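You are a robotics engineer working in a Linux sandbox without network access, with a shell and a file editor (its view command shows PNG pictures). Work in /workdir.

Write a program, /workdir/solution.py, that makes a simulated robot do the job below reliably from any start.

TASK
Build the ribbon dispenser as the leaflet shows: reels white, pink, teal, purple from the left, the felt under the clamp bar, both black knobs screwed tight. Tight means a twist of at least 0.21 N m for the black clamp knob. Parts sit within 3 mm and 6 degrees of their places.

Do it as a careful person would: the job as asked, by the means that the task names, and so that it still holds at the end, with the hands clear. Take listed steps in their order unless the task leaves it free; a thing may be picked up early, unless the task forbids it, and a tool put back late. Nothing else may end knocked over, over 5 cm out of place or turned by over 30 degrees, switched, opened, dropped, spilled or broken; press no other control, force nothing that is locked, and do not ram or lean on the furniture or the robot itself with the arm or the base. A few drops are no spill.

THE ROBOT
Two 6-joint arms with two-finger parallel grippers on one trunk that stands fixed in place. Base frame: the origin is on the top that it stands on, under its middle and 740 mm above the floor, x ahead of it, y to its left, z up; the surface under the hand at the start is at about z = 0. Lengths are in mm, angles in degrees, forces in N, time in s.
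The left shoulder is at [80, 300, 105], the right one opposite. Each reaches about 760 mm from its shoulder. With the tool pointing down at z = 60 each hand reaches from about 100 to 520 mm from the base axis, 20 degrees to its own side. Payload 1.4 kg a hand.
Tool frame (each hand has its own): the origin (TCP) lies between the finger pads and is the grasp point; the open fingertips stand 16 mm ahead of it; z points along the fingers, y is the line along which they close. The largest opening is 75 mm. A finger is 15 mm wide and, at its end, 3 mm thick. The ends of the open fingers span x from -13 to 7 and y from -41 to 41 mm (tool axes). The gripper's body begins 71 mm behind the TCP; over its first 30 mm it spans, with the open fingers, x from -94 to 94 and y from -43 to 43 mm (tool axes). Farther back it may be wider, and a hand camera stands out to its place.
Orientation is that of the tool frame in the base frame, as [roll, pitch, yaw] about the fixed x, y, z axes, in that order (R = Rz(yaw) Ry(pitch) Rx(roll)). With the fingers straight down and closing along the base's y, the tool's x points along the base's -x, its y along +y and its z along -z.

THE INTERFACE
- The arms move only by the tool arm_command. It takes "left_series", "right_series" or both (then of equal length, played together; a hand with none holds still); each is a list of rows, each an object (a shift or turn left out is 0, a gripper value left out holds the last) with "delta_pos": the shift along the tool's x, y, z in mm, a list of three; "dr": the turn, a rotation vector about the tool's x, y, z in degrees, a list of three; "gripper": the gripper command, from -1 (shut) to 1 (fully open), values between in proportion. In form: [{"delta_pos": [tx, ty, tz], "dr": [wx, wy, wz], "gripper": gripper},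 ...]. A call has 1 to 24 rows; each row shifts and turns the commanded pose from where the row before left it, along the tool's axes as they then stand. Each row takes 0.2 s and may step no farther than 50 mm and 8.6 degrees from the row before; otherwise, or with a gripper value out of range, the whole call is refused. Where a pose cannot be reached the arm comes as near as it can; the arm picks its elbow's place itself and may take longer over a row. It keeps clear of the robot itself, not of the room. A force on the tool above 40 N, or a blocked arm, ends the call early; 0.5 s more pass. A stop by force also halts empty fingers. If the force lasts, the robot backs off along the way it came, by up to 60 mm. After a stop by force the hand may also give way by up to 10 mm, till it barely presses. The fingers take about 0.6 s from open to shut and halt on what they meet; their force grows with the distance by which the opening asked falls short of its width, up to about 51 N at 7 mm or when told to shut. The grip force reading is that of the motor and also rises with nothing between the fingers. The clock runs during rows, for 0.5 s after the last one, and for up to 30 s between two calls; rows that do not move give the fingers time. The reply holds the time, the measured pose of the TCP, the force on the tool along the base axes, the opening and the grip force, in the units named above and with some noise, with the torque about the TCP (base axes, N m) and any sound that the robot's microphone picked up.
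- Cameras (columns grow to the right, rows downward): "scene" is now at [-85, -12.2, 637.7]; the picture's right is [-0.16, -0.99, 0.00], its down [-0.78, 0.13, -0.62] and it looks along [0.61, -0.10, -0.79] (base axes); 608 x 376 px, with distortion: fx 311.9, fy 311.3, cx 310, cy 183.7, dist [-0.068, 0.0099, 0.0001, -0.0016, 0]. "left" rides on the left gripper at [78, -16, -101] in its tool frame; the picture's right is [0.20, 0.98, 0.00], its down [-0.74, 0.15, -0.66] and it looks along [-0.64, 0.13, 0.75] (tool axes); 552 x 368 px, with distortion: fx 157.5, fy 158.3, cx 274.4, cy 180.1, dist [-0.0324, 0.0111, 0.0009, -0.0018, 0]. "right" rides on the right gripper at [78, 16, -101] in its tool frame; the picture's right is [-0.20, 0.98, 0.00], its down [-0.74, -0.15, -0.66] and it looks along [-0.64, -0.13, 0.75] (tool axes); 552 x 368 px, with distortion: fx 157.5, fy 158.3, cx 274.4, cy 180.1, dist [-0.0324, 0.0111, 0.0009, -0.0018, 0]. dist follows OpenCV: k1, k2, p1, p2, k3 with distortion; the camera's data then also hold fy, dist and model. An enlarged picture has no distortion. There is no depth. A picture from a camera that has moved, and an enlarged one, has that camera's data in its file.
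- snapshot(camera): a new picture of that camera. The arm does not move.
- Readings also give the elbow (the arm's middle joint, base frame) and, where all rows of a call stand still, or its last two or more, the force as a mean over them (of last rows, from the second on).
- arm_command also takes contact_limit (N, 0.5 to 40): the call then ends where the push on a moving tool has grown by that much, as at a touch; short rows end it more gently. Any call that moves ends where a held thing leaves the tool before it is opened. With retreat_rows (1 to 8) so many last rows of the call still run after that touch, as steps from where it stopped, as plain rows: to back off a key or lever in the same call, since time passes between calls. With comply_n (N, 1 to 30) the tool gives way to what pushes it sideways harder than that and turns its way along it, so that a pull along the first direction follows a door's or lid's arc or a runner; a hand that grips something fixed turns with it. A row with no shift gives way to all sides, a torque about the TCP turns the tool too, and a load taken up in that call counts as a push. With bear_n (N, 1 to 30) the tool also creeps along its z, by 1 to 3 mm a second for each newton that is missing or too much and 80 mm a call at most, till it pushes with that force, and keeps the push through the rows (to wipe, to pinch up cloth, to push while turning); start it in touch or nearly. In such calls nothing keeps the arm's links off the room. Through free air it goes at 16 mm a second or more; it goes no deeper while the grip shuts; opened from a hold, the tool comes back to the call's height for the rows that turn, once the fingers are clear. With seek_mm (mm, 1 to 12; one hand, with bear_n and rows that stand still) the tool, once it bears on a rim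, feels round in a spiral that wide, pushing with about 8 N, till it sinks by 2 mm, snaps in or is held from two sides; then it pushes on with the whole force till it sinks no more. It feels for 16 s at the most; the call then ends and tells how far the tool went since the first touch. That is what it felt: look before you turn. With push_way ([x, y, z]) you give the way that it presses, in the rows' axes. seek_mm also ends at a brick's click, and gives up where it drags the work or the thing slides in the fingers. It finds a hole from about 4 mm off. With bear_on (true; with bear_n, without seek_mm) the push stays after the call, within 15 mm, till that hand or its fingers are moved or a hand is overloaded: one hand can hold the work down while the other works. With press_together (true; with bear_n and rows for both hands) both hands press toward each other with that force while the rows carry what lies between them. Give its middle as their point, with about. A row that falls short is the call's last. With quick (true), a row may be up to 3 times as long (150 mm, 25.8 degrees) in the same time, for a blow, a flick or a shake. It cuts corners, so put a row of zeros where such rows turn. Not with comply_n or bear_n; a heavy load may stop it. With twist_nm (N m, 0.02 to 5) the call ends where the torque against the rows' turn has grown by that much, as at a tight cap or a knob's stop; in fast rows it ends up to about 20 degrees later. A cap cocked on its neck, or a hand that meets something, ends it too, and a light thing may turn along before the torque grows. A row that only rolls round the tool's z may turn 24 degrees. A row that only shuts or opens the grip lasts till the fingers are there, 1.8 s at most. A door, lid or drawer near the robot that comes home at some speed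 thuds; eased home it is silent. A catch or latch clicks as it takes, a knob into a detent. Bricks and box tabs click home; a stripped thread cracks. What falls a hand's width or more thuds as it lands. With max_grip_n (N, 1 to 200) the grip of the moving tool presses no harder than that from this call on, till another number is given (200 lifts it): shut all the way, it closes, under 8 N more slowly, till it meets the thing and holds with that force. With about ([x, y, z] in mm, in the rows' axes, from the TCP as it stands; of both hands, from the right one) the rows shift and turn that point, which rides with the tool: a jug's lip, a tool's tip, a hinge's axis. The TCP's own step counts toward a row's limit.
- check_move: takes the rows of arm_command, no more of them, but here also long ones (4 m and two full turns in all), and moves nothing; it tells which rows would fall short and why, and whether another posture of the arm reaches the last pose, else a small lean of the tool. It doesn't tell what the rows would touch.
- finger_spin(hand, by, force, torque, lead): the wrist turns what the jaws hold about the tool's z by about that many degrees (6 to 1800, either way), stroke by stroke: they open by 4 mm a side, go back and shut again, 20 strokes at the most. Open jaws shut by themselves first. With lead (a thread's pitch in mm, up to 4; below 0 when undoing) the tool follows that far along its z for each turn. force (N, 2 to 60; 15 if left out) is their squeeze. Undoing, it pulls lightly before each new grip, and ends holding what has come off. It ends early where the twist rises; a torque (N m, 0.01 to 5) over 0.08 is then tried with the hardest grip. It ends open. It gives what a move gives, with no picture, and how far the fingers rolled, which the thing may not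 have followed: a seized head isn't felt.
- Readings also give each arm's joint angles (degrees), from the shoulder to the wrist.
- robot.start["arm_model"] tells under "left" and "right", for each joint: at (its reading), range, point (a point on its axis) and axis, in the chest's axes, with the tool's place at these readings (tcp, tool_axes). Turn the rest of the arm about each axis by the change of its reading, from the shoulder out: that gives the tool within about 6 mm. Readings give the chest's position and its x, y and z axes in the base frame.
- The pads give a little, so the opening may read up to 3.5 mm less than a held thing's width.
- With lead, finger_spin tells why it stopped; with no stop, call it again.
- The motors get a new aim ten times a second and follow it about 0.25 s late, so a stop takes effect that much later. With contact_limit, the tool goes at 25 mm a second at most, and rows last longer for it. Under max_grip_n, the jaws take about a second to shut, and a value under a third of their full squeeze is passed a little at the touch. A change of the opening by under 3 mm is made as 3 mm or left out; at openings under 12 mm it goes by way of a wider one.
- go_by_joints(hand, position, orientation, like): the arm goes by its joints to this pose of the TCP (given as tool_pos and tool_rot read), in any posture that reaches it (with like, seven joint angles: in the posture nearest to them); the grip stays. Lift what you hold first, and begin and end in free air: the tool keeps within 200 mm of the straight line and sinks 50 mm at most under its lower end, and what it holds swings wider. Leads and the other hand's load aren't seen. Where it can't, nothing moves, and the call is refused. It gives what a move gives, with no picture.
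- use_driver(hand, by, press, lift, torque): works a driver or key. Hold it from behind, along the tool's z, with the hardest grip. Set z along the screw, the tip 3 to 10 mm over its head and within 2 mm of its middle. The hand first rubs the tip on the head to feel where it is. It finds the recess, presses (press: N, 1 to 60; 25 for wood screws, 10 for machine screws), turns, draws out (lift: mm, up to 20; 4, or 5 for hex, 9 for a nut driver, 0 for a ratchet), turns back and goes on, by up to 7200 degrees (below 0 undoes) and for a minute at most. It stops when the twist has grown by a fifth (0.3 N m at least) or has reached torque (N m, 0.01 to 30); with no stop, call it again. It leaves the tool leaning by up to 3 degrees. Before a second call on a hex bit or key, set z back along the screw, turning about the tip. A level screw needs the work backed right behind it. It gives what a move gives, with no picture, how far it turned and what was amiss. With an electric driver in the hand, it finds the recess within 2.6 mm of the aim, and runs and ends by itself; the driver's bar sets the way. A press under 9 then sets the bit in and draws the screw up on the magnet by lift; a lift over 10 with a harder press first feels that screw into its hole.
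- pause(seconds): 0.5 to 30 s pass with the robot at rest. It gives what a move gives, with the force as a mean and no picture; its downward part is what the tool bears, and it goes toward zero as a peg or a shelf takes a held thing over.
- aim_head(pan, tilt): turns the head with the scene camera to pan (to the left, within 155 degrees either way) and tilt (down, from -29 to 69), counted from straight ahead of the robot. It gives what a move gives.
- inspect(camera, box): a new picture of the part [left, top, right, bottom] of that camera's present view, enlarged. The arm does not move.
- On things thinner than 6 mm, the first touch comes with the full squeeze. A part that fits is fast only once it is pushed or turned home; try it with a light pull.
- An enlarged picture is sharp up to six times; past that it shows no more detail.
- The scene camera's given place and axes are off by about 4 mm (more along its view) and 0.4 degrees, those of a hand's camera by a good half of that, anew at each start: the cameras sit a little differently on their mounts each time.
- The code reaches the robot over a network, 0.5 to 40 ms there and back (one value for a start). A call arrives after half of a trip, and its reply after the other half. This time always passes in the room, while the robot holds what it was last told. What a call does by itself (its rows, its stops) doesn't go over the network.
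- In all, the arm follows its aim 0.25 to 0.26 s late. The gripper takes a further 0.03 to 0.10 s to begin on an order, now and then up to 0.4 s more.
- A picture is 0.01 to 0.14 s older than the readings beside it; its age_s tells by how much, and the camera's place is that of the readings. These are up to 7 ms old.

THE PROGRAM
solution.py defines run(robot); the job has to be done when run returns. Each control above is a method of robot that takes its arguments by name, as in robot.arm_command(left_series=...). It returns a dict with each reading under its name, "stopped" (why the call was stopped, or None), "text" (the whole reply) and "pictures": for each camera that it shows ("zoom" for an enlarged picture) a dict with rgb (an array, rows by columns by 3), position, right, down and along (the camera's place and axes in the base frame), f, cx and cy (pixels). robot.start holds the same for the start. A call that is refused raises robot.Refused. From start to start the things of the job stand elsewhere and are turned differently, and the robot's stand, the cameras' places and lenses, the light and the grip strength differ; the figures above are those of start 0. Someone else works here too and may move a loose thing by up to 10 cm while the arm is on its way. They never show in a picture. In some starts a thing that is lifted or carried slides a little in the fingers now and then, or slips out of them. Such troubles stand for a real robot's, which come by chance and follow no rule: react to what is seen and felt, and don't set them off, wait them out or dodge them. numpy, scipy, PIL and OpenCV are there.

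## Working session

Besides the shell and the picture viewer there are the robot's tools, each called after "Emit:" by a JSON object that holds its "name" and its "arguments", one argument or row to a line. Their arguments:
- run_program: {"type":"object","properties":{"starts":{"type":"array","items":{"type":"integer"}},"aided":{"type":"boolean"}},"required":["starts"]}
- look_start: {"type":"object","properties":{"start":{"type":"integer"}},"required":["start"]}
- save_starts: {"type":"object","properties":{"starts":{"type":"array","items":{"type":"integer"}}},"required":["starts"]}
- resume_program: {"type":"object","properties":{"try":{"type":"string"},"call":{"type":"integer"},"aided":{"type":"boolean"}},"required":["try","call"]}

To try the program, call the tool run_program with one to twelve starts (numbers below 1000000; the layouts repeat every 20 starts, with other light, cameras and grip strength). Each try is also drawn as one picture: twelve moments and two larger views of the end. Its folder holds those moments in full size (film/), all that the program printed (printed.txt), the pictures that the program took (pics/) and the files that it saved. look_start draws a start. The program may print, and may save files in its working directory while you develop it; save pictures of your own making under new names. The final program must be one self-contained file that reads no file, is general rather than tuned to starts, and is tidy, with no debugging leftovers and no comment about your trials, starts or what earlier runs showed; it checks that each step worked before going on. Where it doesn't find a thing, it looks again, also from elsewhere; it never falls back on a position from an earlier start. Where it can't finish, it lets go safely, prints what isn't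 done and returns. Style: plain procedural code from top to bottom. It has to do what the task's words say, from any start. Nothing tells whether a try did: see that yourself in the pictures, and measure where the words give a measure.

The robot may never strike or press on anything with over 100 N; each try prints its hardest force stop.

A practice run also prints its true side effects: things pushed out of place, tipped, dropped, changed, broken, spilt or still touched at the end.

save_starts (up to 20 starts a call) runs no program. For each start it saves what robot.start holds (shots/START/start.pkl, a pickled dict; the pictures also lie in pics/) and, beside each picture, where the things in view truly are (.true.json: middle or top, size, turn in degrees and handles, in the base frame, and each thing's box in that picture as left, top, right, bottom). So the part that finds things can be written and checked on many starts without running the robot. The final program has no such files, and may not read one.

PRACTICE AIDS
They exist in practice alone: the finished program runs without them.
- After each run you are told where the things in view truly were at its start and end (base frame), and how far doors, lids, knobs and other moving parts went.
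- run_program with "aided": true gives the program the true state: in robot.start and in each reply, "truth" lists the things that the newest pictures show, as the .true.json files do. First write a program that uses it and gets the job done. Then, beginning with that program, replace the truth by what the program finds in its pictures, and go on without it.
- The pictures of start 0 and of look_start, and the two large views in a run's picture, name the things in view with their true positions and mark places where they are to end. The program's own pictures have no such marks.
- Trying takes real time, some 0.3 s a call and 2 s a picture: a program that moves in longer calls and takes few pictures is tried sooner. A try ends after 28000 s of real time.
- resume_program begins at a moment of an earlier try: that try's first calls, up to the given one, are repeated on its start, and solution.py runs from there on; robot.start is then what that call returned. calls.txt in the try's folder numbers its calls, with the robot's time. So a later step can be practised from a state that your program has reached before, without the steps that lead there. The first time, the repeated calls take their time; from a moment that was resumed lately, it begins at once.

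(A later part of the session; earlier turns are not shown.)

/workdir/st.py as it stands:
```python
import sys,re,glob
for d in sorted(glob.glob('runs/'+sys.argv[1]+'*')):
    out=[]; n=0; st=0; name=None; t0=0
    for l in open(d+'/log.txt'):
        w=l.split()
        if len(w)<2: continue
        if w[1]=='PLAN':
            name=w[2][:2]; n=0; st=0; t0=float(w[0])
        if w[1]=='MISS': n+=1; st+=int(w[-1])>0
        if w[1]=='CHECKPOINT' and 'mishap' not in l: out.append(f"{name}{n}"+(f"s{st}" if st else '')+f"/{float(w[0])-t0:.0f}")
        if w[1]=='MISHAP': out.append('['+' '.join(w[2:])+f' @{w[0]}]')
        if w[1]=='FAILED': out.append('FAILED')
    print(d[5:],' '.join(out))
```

Emit:
{"name": "run_program", "arguments": {
  "starts": [120,122,125,127,128,131,132,133,134,135,136,139],
  "aided": false
}}

```text
start 120: the program ran to its end; ended at 965 s after 824 calls; force stops 0; side effects: none; picture: runs/049_start120/film.png
truly, at the start (base frame, mm): wooden upright middle [385.0, 336.0, 47.0], turned -90.0 degrees; wooden upright middle [385.0, 290.0, 47.0], turned -90.0 degrees; wooden upright middle [386.0, 244.0, 47.0], turned -90.0 degrees; wooden upright middle [386.0, 198.0, 47.0], turned -90.0 degrees; wooden upright middle [386.0, 152.0, 47.0], turned -90.0 degrees; white lace reel middle [383.0, -320.0, 34.0], turned 2.0 degrees; pink ribbon reel middle [287.0, -414.0, 34.0], turned 2.0 degrees; teal ribbon reel middle [387.0, -410.0, 34.0], turned 2.0 degrees; purple ribbon reel middle [283.0, -324.0, 34.0], turned 2.0 degrees; green felt strip middle [241.0, 244.0, 19.0], turned -90.0 degrees; silver clamp bar middle [296.0, 244.0, 20.0], turned -90.0 degrees; black clamp knob middle [314.0, -262.0, 15.0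], turned -170.0 degrees; black clamp knob middle [408.0, -225.0, 15.0], turned -130.0 degrees; board of uprights middle [331.0, 244.0, 8.0], turned -90.0 degrees; board of reels middle [334.0, -342.0, 7.0], turned -88.0 degrees; small pink lace top middle [602.0, 277.0, 31.0], its own corners (two of the hem, then the upper outer ends) [[618.0, 350.0, 10.0], [666.0, 185.0, 2.0], [597.0, 252.0, 1.0], [583.0, 273.0, 1.0]], the middle of its top edge [662.0, 247.0, 2.0], 15% lying open
truly, at the end (base frame, mm): wooden upright middle [344.0, 27.0, 51.0], turned -90.0 degrees; wooden upright middle [344.0, -16.0, 51.0], turned -90.0 degrees; wooden upright middle [344.0, -60.0, 51.0], turned -90.0 degrees; wooden upright middle [343.0, -103.0, 51.0], turned -90.0 degrees; wooden upright middle [344.0, -146.0, 51.0], turned -90.0 degrees; white lace reel middle [343.0, 5.0, 72.0], turned 0.0 degrees; pink ribbon reel middle [344.0, -38.0, 71.0], turned 180.0 degrees; teal ribbon reel middle [344.0, -81.0, 71.0], turned -180.0 degrees; purple ribbon reel middle [344.0, -124.0, 72.0], turned 0.0 degrees; green felt strip middle [260.0, -59.0, 26.0], turned -90.0 degrees; silver clamp bar middle [259.0, -60.0, 33.0], turned -90.0 degrees; black clamp knob middle [260.0, -164.0, 43.0], turned 142.0 degrees; black clamp knob middle [260.0, 44.0, 43.0], turned -156.0 degrees; board of reels middle [334.0, -342.0, 7.0], turned -88.0 degrees; board of uprights middle [331.0, 244.0, 8.0], turned -90.0 degrees
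Trying again: the left arm did not get there: stopped in row 8 (left hand): the held thing left the tool; the commanded pose is now the measured one
Trying again: the left arm did not get there: stopped in row 4 (left hand): the held thing left the tool; the commanded pose is now the measured one
The dispenser is built.

start 122: the program ran to its end; ended at 871 s after 789 calls; force stops 0; side effects: none; picture: runs/049_start122/film.png
truly, at the start (base frame, mm): wooden upright middle [326.0, 324.0, 47.0], turned -85.0 degrees; wooden upright middle [330.0, 278.0, 47.0], turned -85.0 degrees; wooden upright middle [334.0, 232.0, 47.0], turned -85.0 degrees; wooden upright middle [338.0, 186.0, 47.0], turned -85.0 degrees; wooden upright middle [342.0, 140.0, 47.0], turned -85.0 degrees; white lace reel middle [325.0, -325.0, 34.0], turned 0.0 degrees; teal ribbon reel middle [325.0, -415.0, 34.0], turned 0.0 degrees; purple ribbon reel middle [225.0, -325.0, 34.0], turned 0.0 degrees; green felt strip middle [190.0, 219.0, 19.0], turned -85.0 degrees; silver clamp bar middle [245.0, 224.0, 20.0], turned -85.0 degrees; black clamp knob middle [129.0, -247.0, 7.0], turned 57.0 degrees; black clamp knob middle [306.0, -246.0, 15.0], turned 47.0 degrees; board of uprights middle [279.0, 227.0, 8.0], turned -85.0 degrees; small pink lace top middle [552.0, 277.0, 31.0], its own corners (two of the hem, then the upper outer ends) [[568.0, 350.0, 10.0], [616.0, 185.0, 2.0], [547.0, 252.0, 1.0], [533.0, 273.0, 1.0]], the middle of its top edge [612.0, 247.0, 2.0], 15% lying open; board of reels middle [275.0, -345.0, 7.0], turned -90.0 degrees; green shorts middle [546.0, -388.0, 37.0], its own corners (two of the hem, then the upper outer ends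) [[508.0, -364.0, 1.0], [527.0, -450.0, 2.0], [577.0, -412.0, 2.0], [592.0, -363.0, 1.0]], the middle of its top edge [638.0, -382.0, 6.0], 24% lying open
truly, at the end (base frame, mm): wooden upright middle [294.0, 26.0, 51.0], turned -90.0 degrees; wooden upright middle [294.0, -17.0, 51.0], turned -90.0 degrees; wooden upright middle [294.0, -60.0, 51.0], turned -90.0 degrees; wooden upright middle [294.0, -104.0, 51.0], turned -90.0 degrees; wooden upright middle [294.0, -147.0, 51.0], turned -90.0 degrees; white lace reel middle [294.0, 5.0, 71.0], turned -180.0 degrees; pink ribbon reel middle [294.0, -38.0, 72.0], turned -179.0 degrees; teal ribbon reel middle [293.0, -81.0, 72.0], turned 1.0 degrees; purple ribbon reel middle [295.0, -125.0, 71.0], turned 0.0 degrees; green felt strip middle [209.0, -60.0, 26.0], turned -90.0 degrees; silver clamp bar middle [210.0, -60.0, 33.0], turned -90.0 degrees; black clamp knob middle [211.0, -165.0, 43.0], turned 30.0 degrees; black clamp knob middle [210.0, 43.0, 43.0], turned 17.0 degrees; board of reels middle [275.0, -345.0, 7.0], turned -90.0 degrees; board of uprights middle [279.0, 227.0, 8.0], turned -85.0 degrees; small blue lace top middle [544.0, -576.0, 32.0], its own corners (two of the hem, then the upper outer ends) [[465.0, -583.0, 6.0], [479.0, -532.0, 1.0], [550.0, -496.0, 41.0], [621.0, -582.0, 1.0]], the middle of its top edge [557.0, -534.0, 59.0], 13% lying open
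The dispenser is built.

start 125: the program ran to its end; ended at 895 s after 747 calls; force stops 0; side effects: none; picture: runs/049_start125/film.png
truly, at the start (base frame, mm): wooden upright middle [402.0, 329.0, 47.0], turned -92.0 degrees; wooden upright middle [400.0, 283.0, 47.0], turned -92.0 degrees; wooden upright middle [399.0, 237.0, 47.0], turned -92.0 degrees; wooden upright middle [398.0, 191.0, 47.0], turned -92.0 degrees; wooden upright middle [397.0, 145.0, 47.0], turned -92.0 degrees; white lace reel middle [374.0, -329.0, 34.0], turned 0.0 degrees; pink ribbon reel middle [274.0, -418.0, 34.0], turned 0.0 degrees; teal ribbon reel middle [374.0, -419.0, 34.0], turned 0.0 degrees; purple ribbon reel middle [274.0, -328.0, 34.0], turned 0.0 degrees; green felt strip middle [254.0, 241.0, 19.0], turned -92.0 degrees; silver clamp bar middle [309.0, 239.0, 20.0], turned -92.0 degrees; black clamp knob middle [265.0, -276.0, 15.0], turned -62.0 degrees; black clamp knob middle [390.0, -214.0, 11.0], turned -178.0 degrees; board of uprights middle [344.0, 238.0, 8.0], turned -92.0 degrees; board of reels middle [324.0, -348.0, 7.0], turned -90.0 degrees; small pink lace top middle [602.0, 277.0, 31.0], its own corners (two of the hem, then the upper outer ends) [[618.0, 350.0, 10.0], [666.0, 185.0, 2.0], [597.0, 252.0, 1.0], [583.0, 273.0, 1.0]], the middle of its top edge [662.0, 247.0, 2.0], 15% lying open
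truly, at the end (base frame, mm): wooden upright middle [344.0, 26.0, 51.0], turned -90.0 degrees; wooden upright middle [344.0, -17.0, 51.0], turned -90.0 degrees; wooden upright middle [344.0, -60.0, 51.0], turned -90.0 degrees; wooden upright middle [344.0, -103.0, 51.0], turned -90.0 degrees; wooden upright middle [343.0, -147.0, 51.0], turned -90.0 degrees; white lace reel middle [344.0, 5.0, 71.0], turned 180.0 degrees; pink ribbon reel middle [344.0, -38.0, 72.0], turned -1.0 degrees; teal ribbon reel middle [343.0, -81.0, 71.0], turned 0.0 degrees; purple ribbon reel middle [344.0, -125.0, 71.0], turned 0.0 degrees; green felt strip middle [259.0, -59.0, 26.0], turned -90.0 degrees; silver clamp bar middle [259.0, -59.0, 33.0], turned -90.0 degrees; black clamp knob middle [260.0, -164.0, 43.0], turned -171.0 degrees; black clamp knob middle [260.0, 44.0, 43.0], turned 52.0 degrees; board of reels middle [324.0, -348.0, 7.0], turned -90.0 degrees; board of uprights middle [344.0, 238.0, 8.0], turned -92.0 degrees
The dispenser is built.

start 127: the program ran to its end; ended at 863 s after 736 calls; force stops 0; side effects: none; picture: runs/049_start127/film.png
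truly, at the start (base frame, mm): wooden upright middle [387.0, 337.0, 47.0], turned -84.0 degrees; wooden upright middle [392.0, 291.0, 47.0], turned -84.0 degrees; wooden upright middle [396.0, 245.0, 47.0], turned -84.0 degrees; wooden upright middle [401.0, 200.0, 47.0], turned -84.0 degrees; wooden upright middle [406.0, 154.0, 47.0], turned -84.0 degrees; white lace reel middle [384.0, -319.0, 34.0], turned -2.0 degrees; pink ribbon reel middle [281.0, -406.0, 34.0], turned -2.0 degrees; teal ribbon reel middle [381.0, -409.0, 34.0], turned -2.0 degrees; purple ribbon reel middle [284.0, -316.0, 34.0], turned -2.0 degrees; green felt strip middle [252.0, 231.0, 19.0], turned -84.0 degrees; silver clamp bar middle [307.0, 236.0, 20.0], turned -84.0 degrees; black clamp knob middle [211.0, -236.0, 7.0], turned 96.0 degrees; black clamp knob middle [420.0, -224.0, 15.0], turned 136.0 degrees; board of uprights middle [342.0, 240.0, 8.0], turned -84.0 degrees; board of reels middle [333.0, -337.0, 7.0], turned -92.0 degrees; small pink lace top middle [602.0, 277.0, 31.0], its own corners (two of the hem, then the upper outer ends) [[618.0, 350.0, 10.0], [666.0, 185.0, 2.0], [597.0, 252.0, 1.0], [583.0, 273.0, 1.0]], the middle of its top edge [662.0, 247.0, 2.0], 15% lying open
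truly, at the end (base frame, mm): wooden upright middle [344.0, 27.0, 51.0], turned -90.0 degrees; wooden upright middle [343.0, -16.0, 51.0], turned -90.0 degrees; wooden upright middle [344.0, -59.0, 51.0], turned -90.0 degrees; wooden upright middle [343.0, -103.0, 51.0], turned -90.0 degrees; wooden upright middle [343.0, -147.0, 51.0], turned -90.0 degrees; white lace reel middle [343.0, 5.0, 71.0], turned -1.0 degrees; pink ribbon reel middle [343.0, -37.0, 72.0], turned -1.0 degrees; teal ribbon reel middle [344.0, -81.0, 72.0], turned 178.0 degrees; purple ribbon reel middle [343.0, -125.0, 72.0], turned -1.0 degrees; green felt strip middle [260.0, -61.0, 26.0], turned -90.0 degrees; silver clamp bar middle [260.0, -59.0, 33.0], turned -90.0 degrees; black clamp knob middle [260.0, -164.0, 43.0], turned 69.0 degrees; black clamp knob middle [260.0, 44.0, 43.0], turned 111.0 degrees; board of reels middle [333.0, -337.0, 7.0], turned -92.0 degrees; board of uprights middle [342.0, 240.0, 8.0], turned -84.0 degrees
The dispenser is built.

start 128: the program ran to its end; ended at 872 s after 712 calls; force stops 0; side effects: none; picture: runs/049_start128/film.png
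truly, at the start (base frame, mm): wooden upright middle [380.0, 327.0, 47.0], turned -88.0 degrees; wooden upright middle [381.0, 281.0, 47.0], turned -88.0 degrees; wooden upright middle [383.0, 235.0, 47.0], turned -88.0 degrees; wooden upright middle [384.0, 189.0, 47.0], turned -88.0 degrees; wooden upright middle [385.0, 143.0, 47.0], turned -88.0 degrees; white lace reel middle [375.0, -325.0, 34.0], turned 0.0 degrees; pink ribbon reel middle [275.0, -415.0, 34.0], turned 0.0 degrees; teal ribbon reel middle [375.0, -415.0, 34.0], turned 0.0 degrees; purple ribbon reel middle [275.0, -325.0, 34.0], turned 0.0 degrees; green felt strip middle [238.0, 231.0, 19.0], turned -88.0 degrees; silver clamp bar middle [293.0, 232.0, 20.0], turned -88.0 degrees; black clamp knob middle [272.0, -243.0, 15.0], turned -79.0 degrees; black clamp knob middle [410.0, -228.0, 15.0], turned -106.0 degrees; board of uprights middle [328.0, 233.0, 8.0], turned -88.0 degrees; board of reels middle [325.0, -345.0, 7.0], turned -90.0 degrees; small pink lace top middle [602.0, 277.0, 31.0], its own corners (two of the hem, then the upper outer ends) [[618.0, 350.0, 10.0], [666.0, 185.0, 2.0], [597.0, 252.0, 1.0], [583.0, 273.0, 1.0]], the middle of its top edge [662.0, 247.0, 2.0], 15% lying open
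truly, at the end (base frame, mm): wooden upright middle [344.0, 27.0, 51.0], turned -90.0 degrees; wooden upright middle [344.0, -16.0, 51.0], turned -90.0 degrees; wooden upright middle [343.0, -60.0, 51.0], turned -90.0 degrees; wooden upright middle [343.0, -103.0, 51.0], turned -90.0 degrees; wooden upright middle [343.0, -147.0, 51.0], turned -90.0 degrees; white lace reel middle [343.0, 5.0, 71.0], turned -1.0 degrees; pink ribbon reel middle [343.0, -39.0, 71.0], turned 0.0 degrees; teal ribbon reel middle [343.0, -81.0, 71.0], turned 180.0 degrees; purple ribbon reel middle [343.0, -125.0, 72.0], turned 1.0 degrees; green felt strip middle [259.0, -60.0, 26.0], turned -90.0 degrees; silver clamp bar middle [260.0, -60.0, 33.0], turned -90.0 degrees; black clamp knob middle [260.0, 44.0, 43.0], turned -106.0 degrees; black clamp knob middle [259.0, -164.0, 43.0], turned -134.0 degrees; board of reels middle [325.0, -345.0, 7.0], turned -90.0 degrees; board of uprights middle [328.0, 233.0, 8.0], turned -88.0 degrees
The dispenser is built.

start 131: the program ran to its end; ended at 834 s after 697 calls; force stops 0; side effects: none; picture: runs/049_start131/film.png
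truly, at the start (base frame, mm): wooden upright middle [383.0, 322.0, 47.0], turned -90.0 degrees; wooden upright middle [383.0, 276.0, 47.0], turned -90.0 degrees; wooden upright middle [383.0, 230.0, 47.0], turned -90.0 degrees; wooden upright middle [382.0, 184.0, 47.0], turned -90.0 degrees; wooden upright middle [382.0, 138.0, 47.0], turned -90.0 degrees; white lace reel middle [384.0, -323.0, 34.0], turned -1.0 degrees; pink ribbon reel middle [282.0, -411.0, 34.0], turned -1.0 degrees; teal ribbon reel middle [382.0, -413.0, 34.0], turned -1.0 degrees; purple ribbon reel middle [284.0, -321.0, 34.0], turned -1.0 degrees; green felt strip middle [238.0, 230.0, 19.0], turned -90.0 degrees; silver clamp bar middle [293.0, 230.0, 20.0], turned -90.0 degrees; black clamp knob middle [269.0, -237.0, 15.0], turned -145.0 degrees; black clamp knob middle [422.0, -221.0, 15.0], turned -135.0 degrees; board of reels middle [334.0, -342.0, 7.0], turned -91.0 degrees; board of uprights middle [328.0, 230.0, 8.0], turned -90.0 degrees; small pink lace top middle [602.0, 277.0, 31.0], its own corners (two of the hem, then the upper outer ends) [[618.0, 350.0, 10.0], [666.0, 185.0, 2.0], [597.0, 252.0, 1.0], [583.0, 273.0, 1.0]], the middle of its top edge [662.0, 247.0, 2.0], 15% lying open
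truly, at the end (base frame, mm): wooden upright middle [344.0, 27.0, 51.0], turned -90.0 degrees; wooden upright middle [344.0, -17.0, 51.0], turned -90.0 degrees; wooden upright middle [344.0, -60.0, 51.0], turned -90.0 degrees; wooden upright middle [343.0, -103.0, 51.0], turned -90.0 degrees; wooden upright middle [343.0, -147.0, 51.0], turned -90.0 degrees; white lace reel middle [344.0, 5.0, 71.0], turned 0.0 degrees; pink ribbon reel middle [344.0, -38.0, 71.0], turned 0.0 degrees; teal ribbon reel middle [344.0, -81.0, 72.0], turned -180.0 degrees; purple ribbon reel middle [344.0, -126.0, 72.0], turned 1.0 degrees; green felt strip middle [260.0, -59.0, 26.0], turned -90.0 degrees; silver clamp bar middle [260.0, -59.0, 33.0], turned -90.0 degrees; black clamp knob middle [260.0, 44.0, 43.0], turned -170.0 degrees; black clamp knob middle [260.0, -164.0, 43.0], turned -165.0 degrees; board of reels middle [334.0, -342.0, 7.0], turned -91.0 degrees; board of uprights middle [328.0, 230.0, 8.0], turned -90.0 degrees
The dispenser is built.

start 132: the program ran to its end; ended at 903 s after 730 calls; force stops 0; side effects: none; picture: runs/049_start132/film.png
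truly, at the start (base frame, mm): wooden upright middle [394.0, 378.0, 47.0], turned -91.0 degrees; wooden upright middle [393.0, 332.0, 47.0], turned -91.0 degrees; wooden upright middle [392.0, 286.0, 47.0], turned -91.0 degrees; wooden upright middle [390.0, 240.0, 47.0], turned -91.0 degrees; wooden upright middle [389.0, 194.0, 47.0], turned -91.0 degrees; white lace reel middle [375.0, -275.0, 34.0], turned 0.0 degrees; pink ribbon reel middle [275.0, -365.0, 34.0], turned 0.0 degrees; teal ribbon reel middle [375.0, -365.0, 34.0], turned 0.0 degrees; purple ribbon reel middle [275.0, -275.0, 34.0], turned 0.0 degrees; green felt strip middle [247.0, 290.0, 19.0], turned -91.0 degrees; silver clamp bar middle [302.0, 288.0, 20.0], turned -91.0 degrees; black clamp knob middle [182.0, -233.0, 7.0], turned -85.0 degrees; black clamp knob middle [357.0, -164.0, 12.0], turned 170.0 degrees; board of uprights middle [337.0, 287.0, 8.0], turned -91.0 degrees; board of reels middle [325.0, -295.0, 7.0], turned -90.0 degrees; small pink lace top middle [602.0, 327.0, 31.0], its own corners (two of the hem, then the upper outer ends) [[618.0, 400.0, 10.0], [666.0, 235.0, 2.0], [597.0, 302.0, 1.0], [583.0, 323.0, 1.0]], the middle of its top edge [662.0, 297.0, 2.0], 15% lying open
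truly, at the end (base frame, mm): wooden upright middle [344.0, 77.0, 51.0], turned -90.0 degrees; wooden upright middle [344.0, 34.0, 51.0], turned -90.0 degrees; wooden upright middle [343.0, -10.0, 51.0], turned -90.0 degrees; wooden upright middle [343.0, -53.0, 51.0], turned -90.0 degrees; wooden upright middle [343.0, -97.0, 51.0], turned -90.0 degrees; white lace reel middle [343.0, 56.0, 72.0], turned 0.0 degrees; pink ribbon reel middle [344.0, 12.0, 71.0], turned 0.0 degrees; teal ribbon reel middle [343.0, -31.0, 72.0], turned 0.0 degrees; purple ribbon reel middle [343.0, -75.0, 72.0], turned -2.0 degrees; green felt strip middle [259.0, -10.0, 26.0], turned -90.0 degrees; silver clamp bar middle [260.0, -10.0, 33.0], turned -90.0 degrees; black clamp knob middle [260.0, -114.0, 43.0], turned -110.0 degrees; black clamp knob middle [260.0, 94.0, 43.0], turned 165.0 degrees; board of reels middle [325.0, -295.0, 7.0], turned -90.0 degrees; board of uprights middle [336.0, 287.0, 8.0], turned -91.0 degrees
Trying again: the left arm did not get there: stopped in row 7 (left hand): the held thing left the tool; the commanded pose is now the measured one
The dispenser is built.

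start 133: the program ran to its end; ended at 847 s after 726 calls; force stops 0; side effects: none; picture: runs/049_start133/film.png
truly, at the start (base frame, mm): wooden upright middle [383.0, 322.0, 47.0], turned -85.0 degrees; wooden upright middle [387.0, 276.0, 47.0], turned -85.0 degrees; wooden upright middle [391.0, 231.0, 47.0], turned -85.0 degrees; wooden upright middle [395.0, 185.0, 47.0], turned -85.0 degrees; wooden upright middle [399.0, 139.0, 47.0], turned -85.0 degrees; white lace reel middle [378.0, -334.0, 34.0], turned -2.0 degrees; pink ribbon reel middle [275.0, -421.0, 34.0], turned -2.0 degrees; teal ribbon reel middle [375.0, -424.0, 34.0], turned -2.0 degrees; purple ribbon reel middle [278.0, -331.0, 34.0], turned -2.0 degrees; green felt strip middle [247.0, 217.0, 19.0], turned -85.0 degrees; silver clamp bar middle [301.0, 222.0, 20.0], turned -85.0 degrees; black clamp knob middle [240.0, -257.0, 15.0], turned 155.0 degrees; black clamp knob middle [383.0, -272.0, 15.0], turned -154.0 degrees; board of uprights middle [336.0, 226.0, 8.0], turned -85.0 degrees; board of reels middle [327.0, -353.0, 7.0], turned -92.0 degrees; small pink lace top middle [602.0, 277.0, 31.0], its own corners (two of the hem, then the upper outer ends) [[618.0, 350.0, 10.0], [666.0, 185.0, 2.0], [597.0, 252.0, 1.0], [583.0, 273.0, 1.0]], the middle of its top edge [662.0, 247.0, 2.0], 15% lying open
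truly, at the end (base frame, mm): wooden upright middle [344.0, 27.0, 51.0], turned -90.0 degrees; wooden upright middle [344.0, -16.0, 51.0], turned -90.0 degrees; wooden upright middle [344.0, -60.0, 51.0], turned -90.0 degrees; wooden upright middle [344.0, -103.0, 51.0], turned -90.0 degrees; wooden upright middle [344.0, -147.0, 51.0], turned -90.0 degrees; white lace reel middle [344.0, 5.0, 71.0], turned 180.0 degrees; pink ribbon reel middle [344.0, -38.0, 71.0], turned 180.0 degrees; teal ribbon reel middle [344.0, -82.0, 71.0], turned -180.0 degrees; purple ribbon reel middle [344.0, -125.0, 72.0], turned 4.0 degrees; green felt strip middle [260.0, -59.0, 26.0], turned -90.0 degrees; silver clamp bar middle [260.0, -59.0, 33.0], turned -90.0 degrees; black clamp knob middle [260.0, 44.0, 43.0], turned 130.0 degrees; black clamp knob middle [260.0, -164.0, 43.0], turned 117.0 degrees; board of reels middle [327.0, -353.0, 7.0], turned -92.0 degrees; board of uprights middle [336.0, 226.0, 8.0], turned -85.0 degrees
The dispenser is built.

start 134: the program ran to its end; ended at 944 s after 792 calls; force stops 0; side effects: none; picture: runs/049_start134/film.png
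truly, at the start (base frame, mm): wooden upright middle [401.0, 370.0, 47.0], turned -92.0 degrees; wooden upright middle [399.0, 324.0, 47.0], turned -92.0 degrees; wooden upright middle [398.0, 278.0, 47.0], turned -92.0 degrees; wooden upright middle [397.0, 232.0, 47.0], turned -92.0 degrees; wooden upright middle [395.0, 186.0, 47.0], turned -92.0 degrees; white lace reel middle [375.0, -275.0, 34.0], turned 0.0 degrees; pink ribbon reel middle [275.0, -365.0, 34.0], turned 0.0 degrees; teal ribbon reel middle [375.0, -365.0, 34.0], turned 0.0 degrees; purple ribbon reel middle [275.0, -275.0, 34.0], turned 0.0 degrees; green felt strip middle [253.0, 283.0, 19.0], turned -92.0 degrees; silver clamp bar middle [308.0, 281.0, 20.0], turned -92.0 degrees; black clamp knob middle [257.0, -219.0, 15.0], turned -99.0 degrees; black clamp knob middle [423.0, -180.0, 15.0], turned -7.0 degrees; board of uprights middle [343.0, 280.0, 8.0], turned -92.0 degrees; board of reels middle [325.0, -295.0, 7.0], turned -90.0 degrees; small pink lace top middle [602.0, 327.0, 31.0], its own corners (two of the hem, then the upper outer ends) [[618.0, 400.0, 10.0], [666.0, 235.0, 2.0], [597.0, 302.0, 1.0], [583.0, 323.0, 1.0]], the middle of its top edge [662.0, 297.0, 2.0], 15% lying open
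truly, at the end (base frame, mm): wooden upright middle [344.0, 77.0, 51.0], turned -90.0 degrees; wooden upright middle [344.0, 34.0, 51.0], turned -90.0 degrees; wooden upright middle [344.0, -10.0, 51.0], turned -90.0 degrees; wooden upright middle [344.0, -53.0, 51.0], turned -90.0 degrees; wooden upright middle [344.0, -97.0, 51.0], turned -90.0 degrees; white lace reel middle [344.0, 55.0, 71.0], turned -180.0 degrees; pink ribbon reel middle [344.0, 11.0, 72.0], turned 0.0 degrees; teal ribbon reel middle [343.0, -32.0, 71.0], turned 0.0 degrees; purple ribbon reel middle [343.0, -74.0, 72.0], turned 0.0 degrees; green felt strip middle [260.0, -10.0, 26.0], turned -90.0 degrees; silver clamp bar middle [260.0, -10.0, 33.0], turned -90.0 degrees; black clamp knob middle [260.0, -114.0, 43.0], turned 170.0 degrees; black clamp knob middle [260.0, 94.0, 43.0], turned -55.0 degrees; board of reels middle [325.0, -295.0, 7.0], turned -90.0 degrees; board of uprights middle [343.0, 280.0, 8.0], turned -92.0 degrees
The dispenser is built.

start 135: the program ran to its end; ended at 806 s after 679 calls; force stops 0; side effects: none; picture: runs/049_start135/film.png
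truly, at the start (base frame, mm): wooden upright middle [387.0, 319.0, 47.0], turned -88.0 degrees; wooden upright middle [388.0, 273.0, 47.0], turned -88.0 degrees; wooden upright middle [390.0, 227.0, 47.0], turned -88.0 degrees; wooden upright middle [391.0, 181.0, 47.0], turned -88.0 degrees; wooden upright middle [393.0, 135.0, 47.0], turned -88.0 degrees; white lace reel middle [378.0, -324.0, 34.0], turned -3.0 degrees; pink ribbon reel middle [273.0, -407.0, 34.0], turned -3.0 degrees; teal ribbon reel middle [373.0, -413.0, 34.0], turned -3.0 degrees; purple ribbon reel middle [278.0, -318.0, 34.0], turned -3.0 degrees; green felt strip middle [245.0, 222.0, 19.0], turned -88.0 degrees; silver clamp bar middle [300.0, 224.0, 20.0], turned -88.0 degrees; black clamp knob middle [268.0, -247.0, 15.0], turned 15.0 degrees; black clamp knob middle [438.0, -250.0, 13.0], turned 22.0 degrees; board of uprights middle [335.0, 225.0, 8.0], turned -88.0 degrees; board of reels middle [327.0, -341.0, 7.0], turned -93.0 degrees; small pink lace top middle [602.0, 277.0, 31.0], its own corners (two of the hem, then the upper outer ends) [[618.0, 350.0, 10.0], [666.0, 185.0, 2.0], [597.0, 252.0, 1.0], [583.0, 273.0, 1.0]], the middle of its top edge [662.0, 247.0, 2.0], 15% lying open
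truly, at the end (base frame, mm): wooden upright middle [344.0, 27.0, 51.0], turned -90.0 degrees; wooden upright middle [344.0, -16.0, 51.0], turned -90.0 degrees; wooden upright middle [343.0, -60.0, 51.0], turned -90.0 degrees; wooden upright middle [344.0, -103.0, 51.0], turned -90.0 degrees; wooden upright middle [343.0, -147.0, 51.0], turned -90.0 degrees; white lace reel middle [343.0, 5.0, 71.0], turned 0.0 degrees; pink ribbon reel middle [343.0, -38.0, 71.0], turned -1.0 degrees; teal ribbon reel middle [343.0, -81.0, 72.0], turned 0.0 degrees; purple ribbon reel middle [344.0, -125.0, 72.0], turned 0.0 degrees; green felt strip middle [259.0, -59.0, 26.0], turned -90.0 degrees; silver clamp bar middle [259.0, -60.0, 33.0], turned -90.0 degrees; black clamp knob middle [260.0, 44.0, 43.0], turned -14.0 degrees; black clamp knob middle [259.0, -164.0, 43.0], turned -28.0 degrees; board of reels middle [327.0, -341.0, 7.0], turned -93.0 degrees; board of uprights middle [335.0, 225.0, 8.0], turned -88.0 degrees
The dispenser is built.

start 136: the program ran to its end; ended at 870 s after 739 calls; force stops 0; side effects: none; picture: runs/049_start136/film.png
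truly, at the start (base frame, mm): wooden upright middle [398.0, 328.0, 47.0], turned -91.0 degrees; wooden upright middle [398.0, 282.0, 47.0], turned -91.0 degrees; wooden upright middle [397.0, 236.0, 47.0], turned -91.0 degrees; wooden upright middle [396.0, 190.0, 47.0], turned -91.0 degrees; wooden upright middle [395.0, 144.0, 47.0], turned -91.0 degrees; white lace reel middle [375.0, -325.0, 34.0], turned 0.0 degrees; pink ribbon reel middle [275.0, -415.0, 34.0], turned 0.0 degrees; teal ribbon reel middle [375.0, -415.0, 34.0], turned 0.0 degrees; purple ribbon reel middle [275.0, -325.0, 34.0], turned 0.0 degrees; green felt strip middle [252.0, 238.0, 19.0], turned -91.0 degrees; silver clamp bar middle [307.0, 237.0, 20.0], turned -91.0 degrees; black clamp knob middle [210.0, -236.0, 7.0], turned 54.0 degrees; black clamp knob middle [391.0, -216.0, 13.0], turned -9.0 degrees; board of uprights middle [342.0, 237.0, 8.0], turned -91.0 degrees; board of reels middle [325.0, -345.0, 7.0], turned -90.0 degrees; small pink lace top middle [602.0, 277.0, 31.0], its own corners (two of the hem, then the upper outer ends) [[618.0, 350.0, 10.0], [666.0, 185.0, 2.0], [597.0, 252.0, 1.0], [583.0, 273.0, 1.0]], the middle of its top edge [662.0, 247.0, 2.0], 15% lying open
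truly, at the end (base frame, mm): wooden upright middle [344.0, 26.0, 51.0], turned -90.0 degrees; wooden upright middle [343.0, -17.0, 51.0], turned -90.0 degrees; wooden upright middle [344.0, -60.0, 51.0], turned -90.0 degrees; wooden upright middle [344.0, -103.0, 51.0], turned -90.0 degrees; wooden upright middle [343.0, -147.0, 51.0], turned -90.0 degrees; white lace reel middle [343.0, 5.0, 71.0], turned -1.0 degrees; pink ribbon reel middle [343.0, -38.0, 71.0], turned 0.0 degrees; teal ribbon reel middle [343.0, -81.0, 72.0], turned 0.0 degrees; purple ribbon reel middle [343.0, -125.0, 72.0], turned 1.0 degrees; green felt strip middle [260.0, -60.0, 26.0], turned -90.0 degrees; silver clamp bar middle [260.0, -59.0, 33.0], turned -90.0 degrees; black clamp knob middle [260.0, -164.0, 43.0], turned 24.0 degrees; black clamp knob middle [260.0, 44.0, 43.0], turned -152.0 degrees; board of reels middle [325.0, -345.0, 7.0], turned -90.0 degrees; board of uprights middle [342.0, 237.0, 8.0], turned -91.0 degrees
The dispenser is built.

start 139: the program ran to its end; ended at 852 s after 708 calls; force stops 0; side effects: none; picture: runs/049_start139/film.png
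truly, at the start (base frame, mm): wooden upright middle [399.0, 328.0, 47.0], turned -93.0 degrees; wooden upright middle [397.0, 282.0, 47.0], turned -93.0 degrees; wooden upright middle [395.0, 236.0, 47.0], turned -93.0 degrees; wooden upright middle [393.0, 190.0, 47.0], turned -93.0 degrees; wooden upright middle [390.0, 144.0, 47.0], turned -93.0 degrees; white lace reel middle [372.0, -323.0, 34.0], turned 3.0 degrees; pink ribbon reel middle [276.0, -417.0, 34.0], turned 3.0 degrees; teal ribbon reel middle [376.0, -413.0, 34.0], turned 3.0 degrees; purple ribbon reel middle [272.0, -327.0, 34.0], turned 3.0 degrees; green felt strip middle [250.0, 243.0, 19.0], turned -93.0 degrees; silver clamp bar middle [305.0, 240.0, 20.0], turned -93.0 degrees; black clamp knob middle [313.0, -262.0, 15.0], turned 106.0 degrees; black clamp knob middle [369.0, -227.0, 15.0], turned 154.0 degrees; board of uprights middle [340.0, 239.0, 8.0], turned -93.0 degrees; board of reels middle [323.0, -345.0, 7.0], turned -87.0 degrees; small pink lace top middle [602.0, 277.0, 31.0], its own corners (two of the hem, then the upper outer ends) [[618.0, 350.0, 10.0], [666.0, 185.0, 2.0], [597.0, 252.0, 1.0], [583.0, 273.0, 1.0]], the middle of its top edge [662.0, 247.0, 2.0], 15% lying open
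truly, at the end (base frame, mm): wooden upright middle [344.0, 27.0, 51.0], turned -90.0 degrees; wooden upright middle [344.0, -16.0, 51.0], turned -90.0 degrees; wooden upright middle [343.0, -60.0, 51.0], turned -90.0 degrees; wooden upright middle [344.0, -103.0, 51.0], turned -90.0 degrees; wooden upright middle [343.0, -147.0, 51.0], turned -90.0 degrees; white lace reel middle [343.0, 5.0, 71.0], turned -1.0 degrees; pink ribbon reel middle [344.0, -38.0, 72.0], turned 180.0 degrees; teal ribbon reel middle [344.0, -81.0, 72.0], turned -180.0 degrees; purple ribbon reel middle [344.0, -125.0, 72.0], turned 1.0 degrees; green felt strip middle [259.0, -59.0, 26.0], turned -90.0 degrees; silver clamp bar middle [260.0, -59.0, 33.0], turned -90.0 degrees; black clamp knob middle [260.0, -164.0, 43.0], turned 80.0 degrees; black clamp knob middle [260.0, 44.0, 43.0], turned 128.0 degrees; board of reels middle [323.0, -345.0, 7.0], turned -87.0 degrees; board of uprights middle [340.0, 238.0, 8.0], turned -93.0 degrees
The dispenser is built.
```

```bash
cd /workdir && cp -r src src_049 && python3 st.py 049 | sed 's/\[the left arm did not[^@]*/[slip/g' | cut -c1-220; grep -c LIMIT runs/049*/log.txt | tr '\n' ' '; echo; grep -h "WORK" runs/049*/log.txt | python3 -c "
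import sys,ast
for l in sys.stdin:
    d=ast.literal_eval(l[l.index('{'):]); print(min((v,k) for k,v in d.items() if k[:2] in('up','wh','pi','te','pu')), min((v,k) for k,v in d.items()))
"; grep -h "TIGHT" runs/049*/log.txt | awk '{printf $NF" "}'
```

```text
049_start120 fe10s1/63 [slip@90.8] [slip@133.4] ba18s1/76 kn4/198 kn4/189 up12/54 up8/36 up6/32 up8/38 up4/29 wh7/43 pi7/40 te6/39 pu6/33
049_start122 fe10s1/61 ba7s1/37 kn4/192 kn3/189 up24/82 up5/28 up5/29 up8/36 up9/41 wh5/37 pi6/37 te10/51 pu6/32
049_start125 fe9s1/56 ba9/41 kn6/211 kn5/190 up23/79 up5/28 up8/38 up8/41 up7/37 wh6/39 pi7/41 te7/39 pu6/35
049_start127 fe6/48 ba9/41 kn3/197 kn6/186 up15/57 up8/42 up11/47 up5/34 up6/34 wh6/40 pi9/45 te6/38 pu7/37
049_start128 fe11s1/65 ba10s3/50 kn5/197 kn4/189 up25/90 up3/24 up4/30 up4/28 up7/36 wh6/40 pi6/37 te5/34 pu6/34
049_start131 fe9/52 ba7/37 kn5/200 kn4/196 up8/46 up4/28 up7/35 up7/33 up7/34 wh6/41 pi6/37 te7/38 pu7/39
049_start132 fe10s3/69 ba7/36 kn6/197 kn6/189 up9/42 [slip@564.0] up6/48 up6/32 up7/34 up6/33 wh8/45 pi6/34 te7/38 pu7/36
049_start133 fe19s4/89 ba6/32 kn6/188 kn4/187 up11/46 up8/38 up7/37 up6/30 up5/31 wh8s1/48 pi6/36 te5/34 pu6/32
049_start134 fe29s8/132 ba17s4/74 kn7/199 kn4/188 up4/35 up8/37 up6/34 up9/38 up6/32 wh7/42 pi7/38 te10/46 pu5/32
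049_start135 fe11s1/63 ba6/31 kn5/186 kn3/188 up6/36 up16/58 up4/31 up5/30 up4/26 wh6/39 pi6/35 te5/32 pu6/32
049_start136 fe16s1/77 ba9/42 kn4/201 kn8/194 up16/62 up4/27 up8/36 up5/29 up6/34 wh6/38 pi7s1/40 te7/41 pu6/32
049_start139 fe14s3/75 ba13s4/58 kn5/189 kn3/182 up6/39 up4/29 up6/35 up8/36 up7/33 wh5/38 pi7/40 te8/42 pu7/36
runs/049_start120/log.txt:3 runs/049_start122/log.txt:6 runs/049_start125/log.txt:0 runs/049_start127/log.txt:0 runs/049_start128/log.txt:0 runs/049_start131/log.txt:0 runs/049_start132/log.txt:0 runs/049_start133/log.txt:0 runs/049_start134/log.txt:1 runs/049_start135/log.txt:4 runs/049_start136/log.txt:1 runs/049_start139/log.txt:0 
(0.84, 'white') (0.8, 'knob 1')
(0.83, 'white') (0.83, 'knob 1')
(0.76, 'white') (0.76, 'white')
(0.81, 'white') (0.81, 'white')
(0.8, 'white') (0.8, 'knob 2')
(0.84, 'white') (0.75, 'knob 1')
(0.76, 'white') (0.76, 'white')
(0.79, 'white') (0.77, 'knob 2')
(0.79, 'white') (0.79, 'white')
(0.87, 'white') (0.74, 'knob 1')
(0.83, 'white') (0.79, 'knob 2')
(0.83, 'white') (0.83, 'knob 2')
0.79 0.59 0.62 0.56 0.61 0.75 0.57 0.59 0.7 0.56 0.65 0.65 0.66 0.61 0.67 0.64 0.7 0.65 0.71 0.79 0.71 0.7 0.7 0.73 
```

```bash
cd /workdir && ls && wc -l src/*.py solution.py && cat mk.py && diff -r src src_049 && echo same
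```

```text
__pycache__
an1.py
bias.py
bl.py
cal2.py
cal3.py
cal4.py
cal5.py
cal6.py
cal_base.pkl
cal_base.py
cal_mount.pkl
cal_rack.pkl
calib.py
dev.py
dv.py
ed.py
exp.py
exp_drop.py
exp_felt.py
exp_res.py
exp_seek.py
exp_stroke.py
fin.py
fin2.py
inject.py
lib.py
mk.py
mont.py
ms.py
pics
q3.py
q4.py
refit.py
runs
shots
show.sh
sl.py
sl2.py
sol_034.py
solution.py
src
src_025
src_029
src_033
src_035
src_043
src_045
src_048
src_049
st
st.py
start0
t1.py
t2.py
t3.py
tc.py
tcp.py
td.py
tf.py
tg.py
tk.py
tk2.py
tp.py
tr.py
tu.py
    11 src/0_head.py
    19 src/1_dbg.py
   152 src/a_geom.py
   134 src/b_parts.py
   180 src/c_fit.py
   171 src/d_arm.py
   115 src/e_look.py
   151 src/f_route.py
   472 src/g_handle.py
    85 src/h_screw.py
   273 src/i_find.py
   137 src/j_main.py
  1906 solution.py
  3806 total
import glob,sys
final = 'final' in sys.argv
out=''
for f in sorted(glob.glob('/workdir/src/*.py')):
    if final and f.endswith('1_dbg.py'): continue
    s=''.join(l for l in open(f) if not (final and l.rstrip().endswith('# DBG')))
    out += s.strip('\n')+'\n\n\n'
open('/workdir/solution.py','w').write(out.rstrip('\n')+'\n')
compile(out,'s','exec'); print(len(out.split('\n')),'lines')
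same
```

```bash
cd /workdir && python3 st.py 049 | head -120
```

```text
049_start120 fe10s1/63 [the left arm did not get there: stopped in row 8 (left hand): the held thing left the tool; the commanded pose is now the measured one @90.8] [the left arm did not get there: stopped in row 4 (left hand): the held thing left the tool; the commanded pose is now the measured one @133.4] ba18s1/76 kn4/198 kn4/189 up12/54 up8/36 up6/32 up8/38 up4/29 wh7/43 pi7/40 te6/39 pu6/33
049_start122 fe10s1/61 ba7s1/37 kn4/192 kn3/189 up24/82 up5/28 up5/29 up8/36 up9/41 wh5/37 pi6/37 te10/51 pu6/32
049_start125 fe9s1/56 ba9/41 kn6/211 kn5/190 up23/79 up5/28 up8/38 up8/41 up7/37 wh6/39 pi7/41 te7/39 pu6/35
049_start127 fe6/48 ba9/41 kn3/197 kn6/186 up15/57 up8/42 up11/47 up5/34 up6/34 wh6/40 pi9/45 te6/38 pu7/37
049_start128 fe11s1/65 ba10s3/50 kn5/197 kn4/189 up25/90 up3/24 up4/30 up4/28 up7/36 wh6/40 pi6/37 te5/34 pu6/34
049_start131 fe9/52 ba7/37 kn5/200 kn4/196 up8/46 up4/28 up7/35 up7/33 up7/34 wh6/41 pi6/37 te7/38 pu7/39
049_start132 fe10s3/69 ba7/36 kn6/197 kn6/189 up9/42 [the left arm did not get there: stopped in row 7 (left hand): the held thing left the tool; the commanded pose is now the measured one @564.0] up6/48 up6/32 up7/34 up6/33 wh8/45 pi6/34 te7/38 pu7/36
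049_start133 fe19s4/89 ba6/32 kn6/188 kn4/187 up11/46 up8/38 up7/37 up6/30 up5/31 wh8s1/48 pi6/36 te5/34 pu6/32
049_start134 fe29s8/132 ba17s4/74 kn7/199 kn4/188 up4/35 up8/37 up6/34 up9/38 up6/32 wh7/42 pi7/38 te10/46 pu5/32
049_start135 fe11s1/63 ba6/31 kn5/186 kn3/188 up6/36 up16/58 up4/31 up5/30 up4/26 wh6/39 pi6/35 te5/32 pu6/32
049_start136 fe16s1/77 ba9/42 kn4/201 kn8/194 up16/62 up4/27 up8/36 up5/29 up6/34 wh6/38 pi7s1/40 te7/41 pu6/32
049_start139 fe14s3/75 ba13s4/58 kn5/189 kn3/182 up6/39 up4/29 up6/35 up8/36 up7/33 wh5/38 pi7/40 te8/42 pu7/36
```

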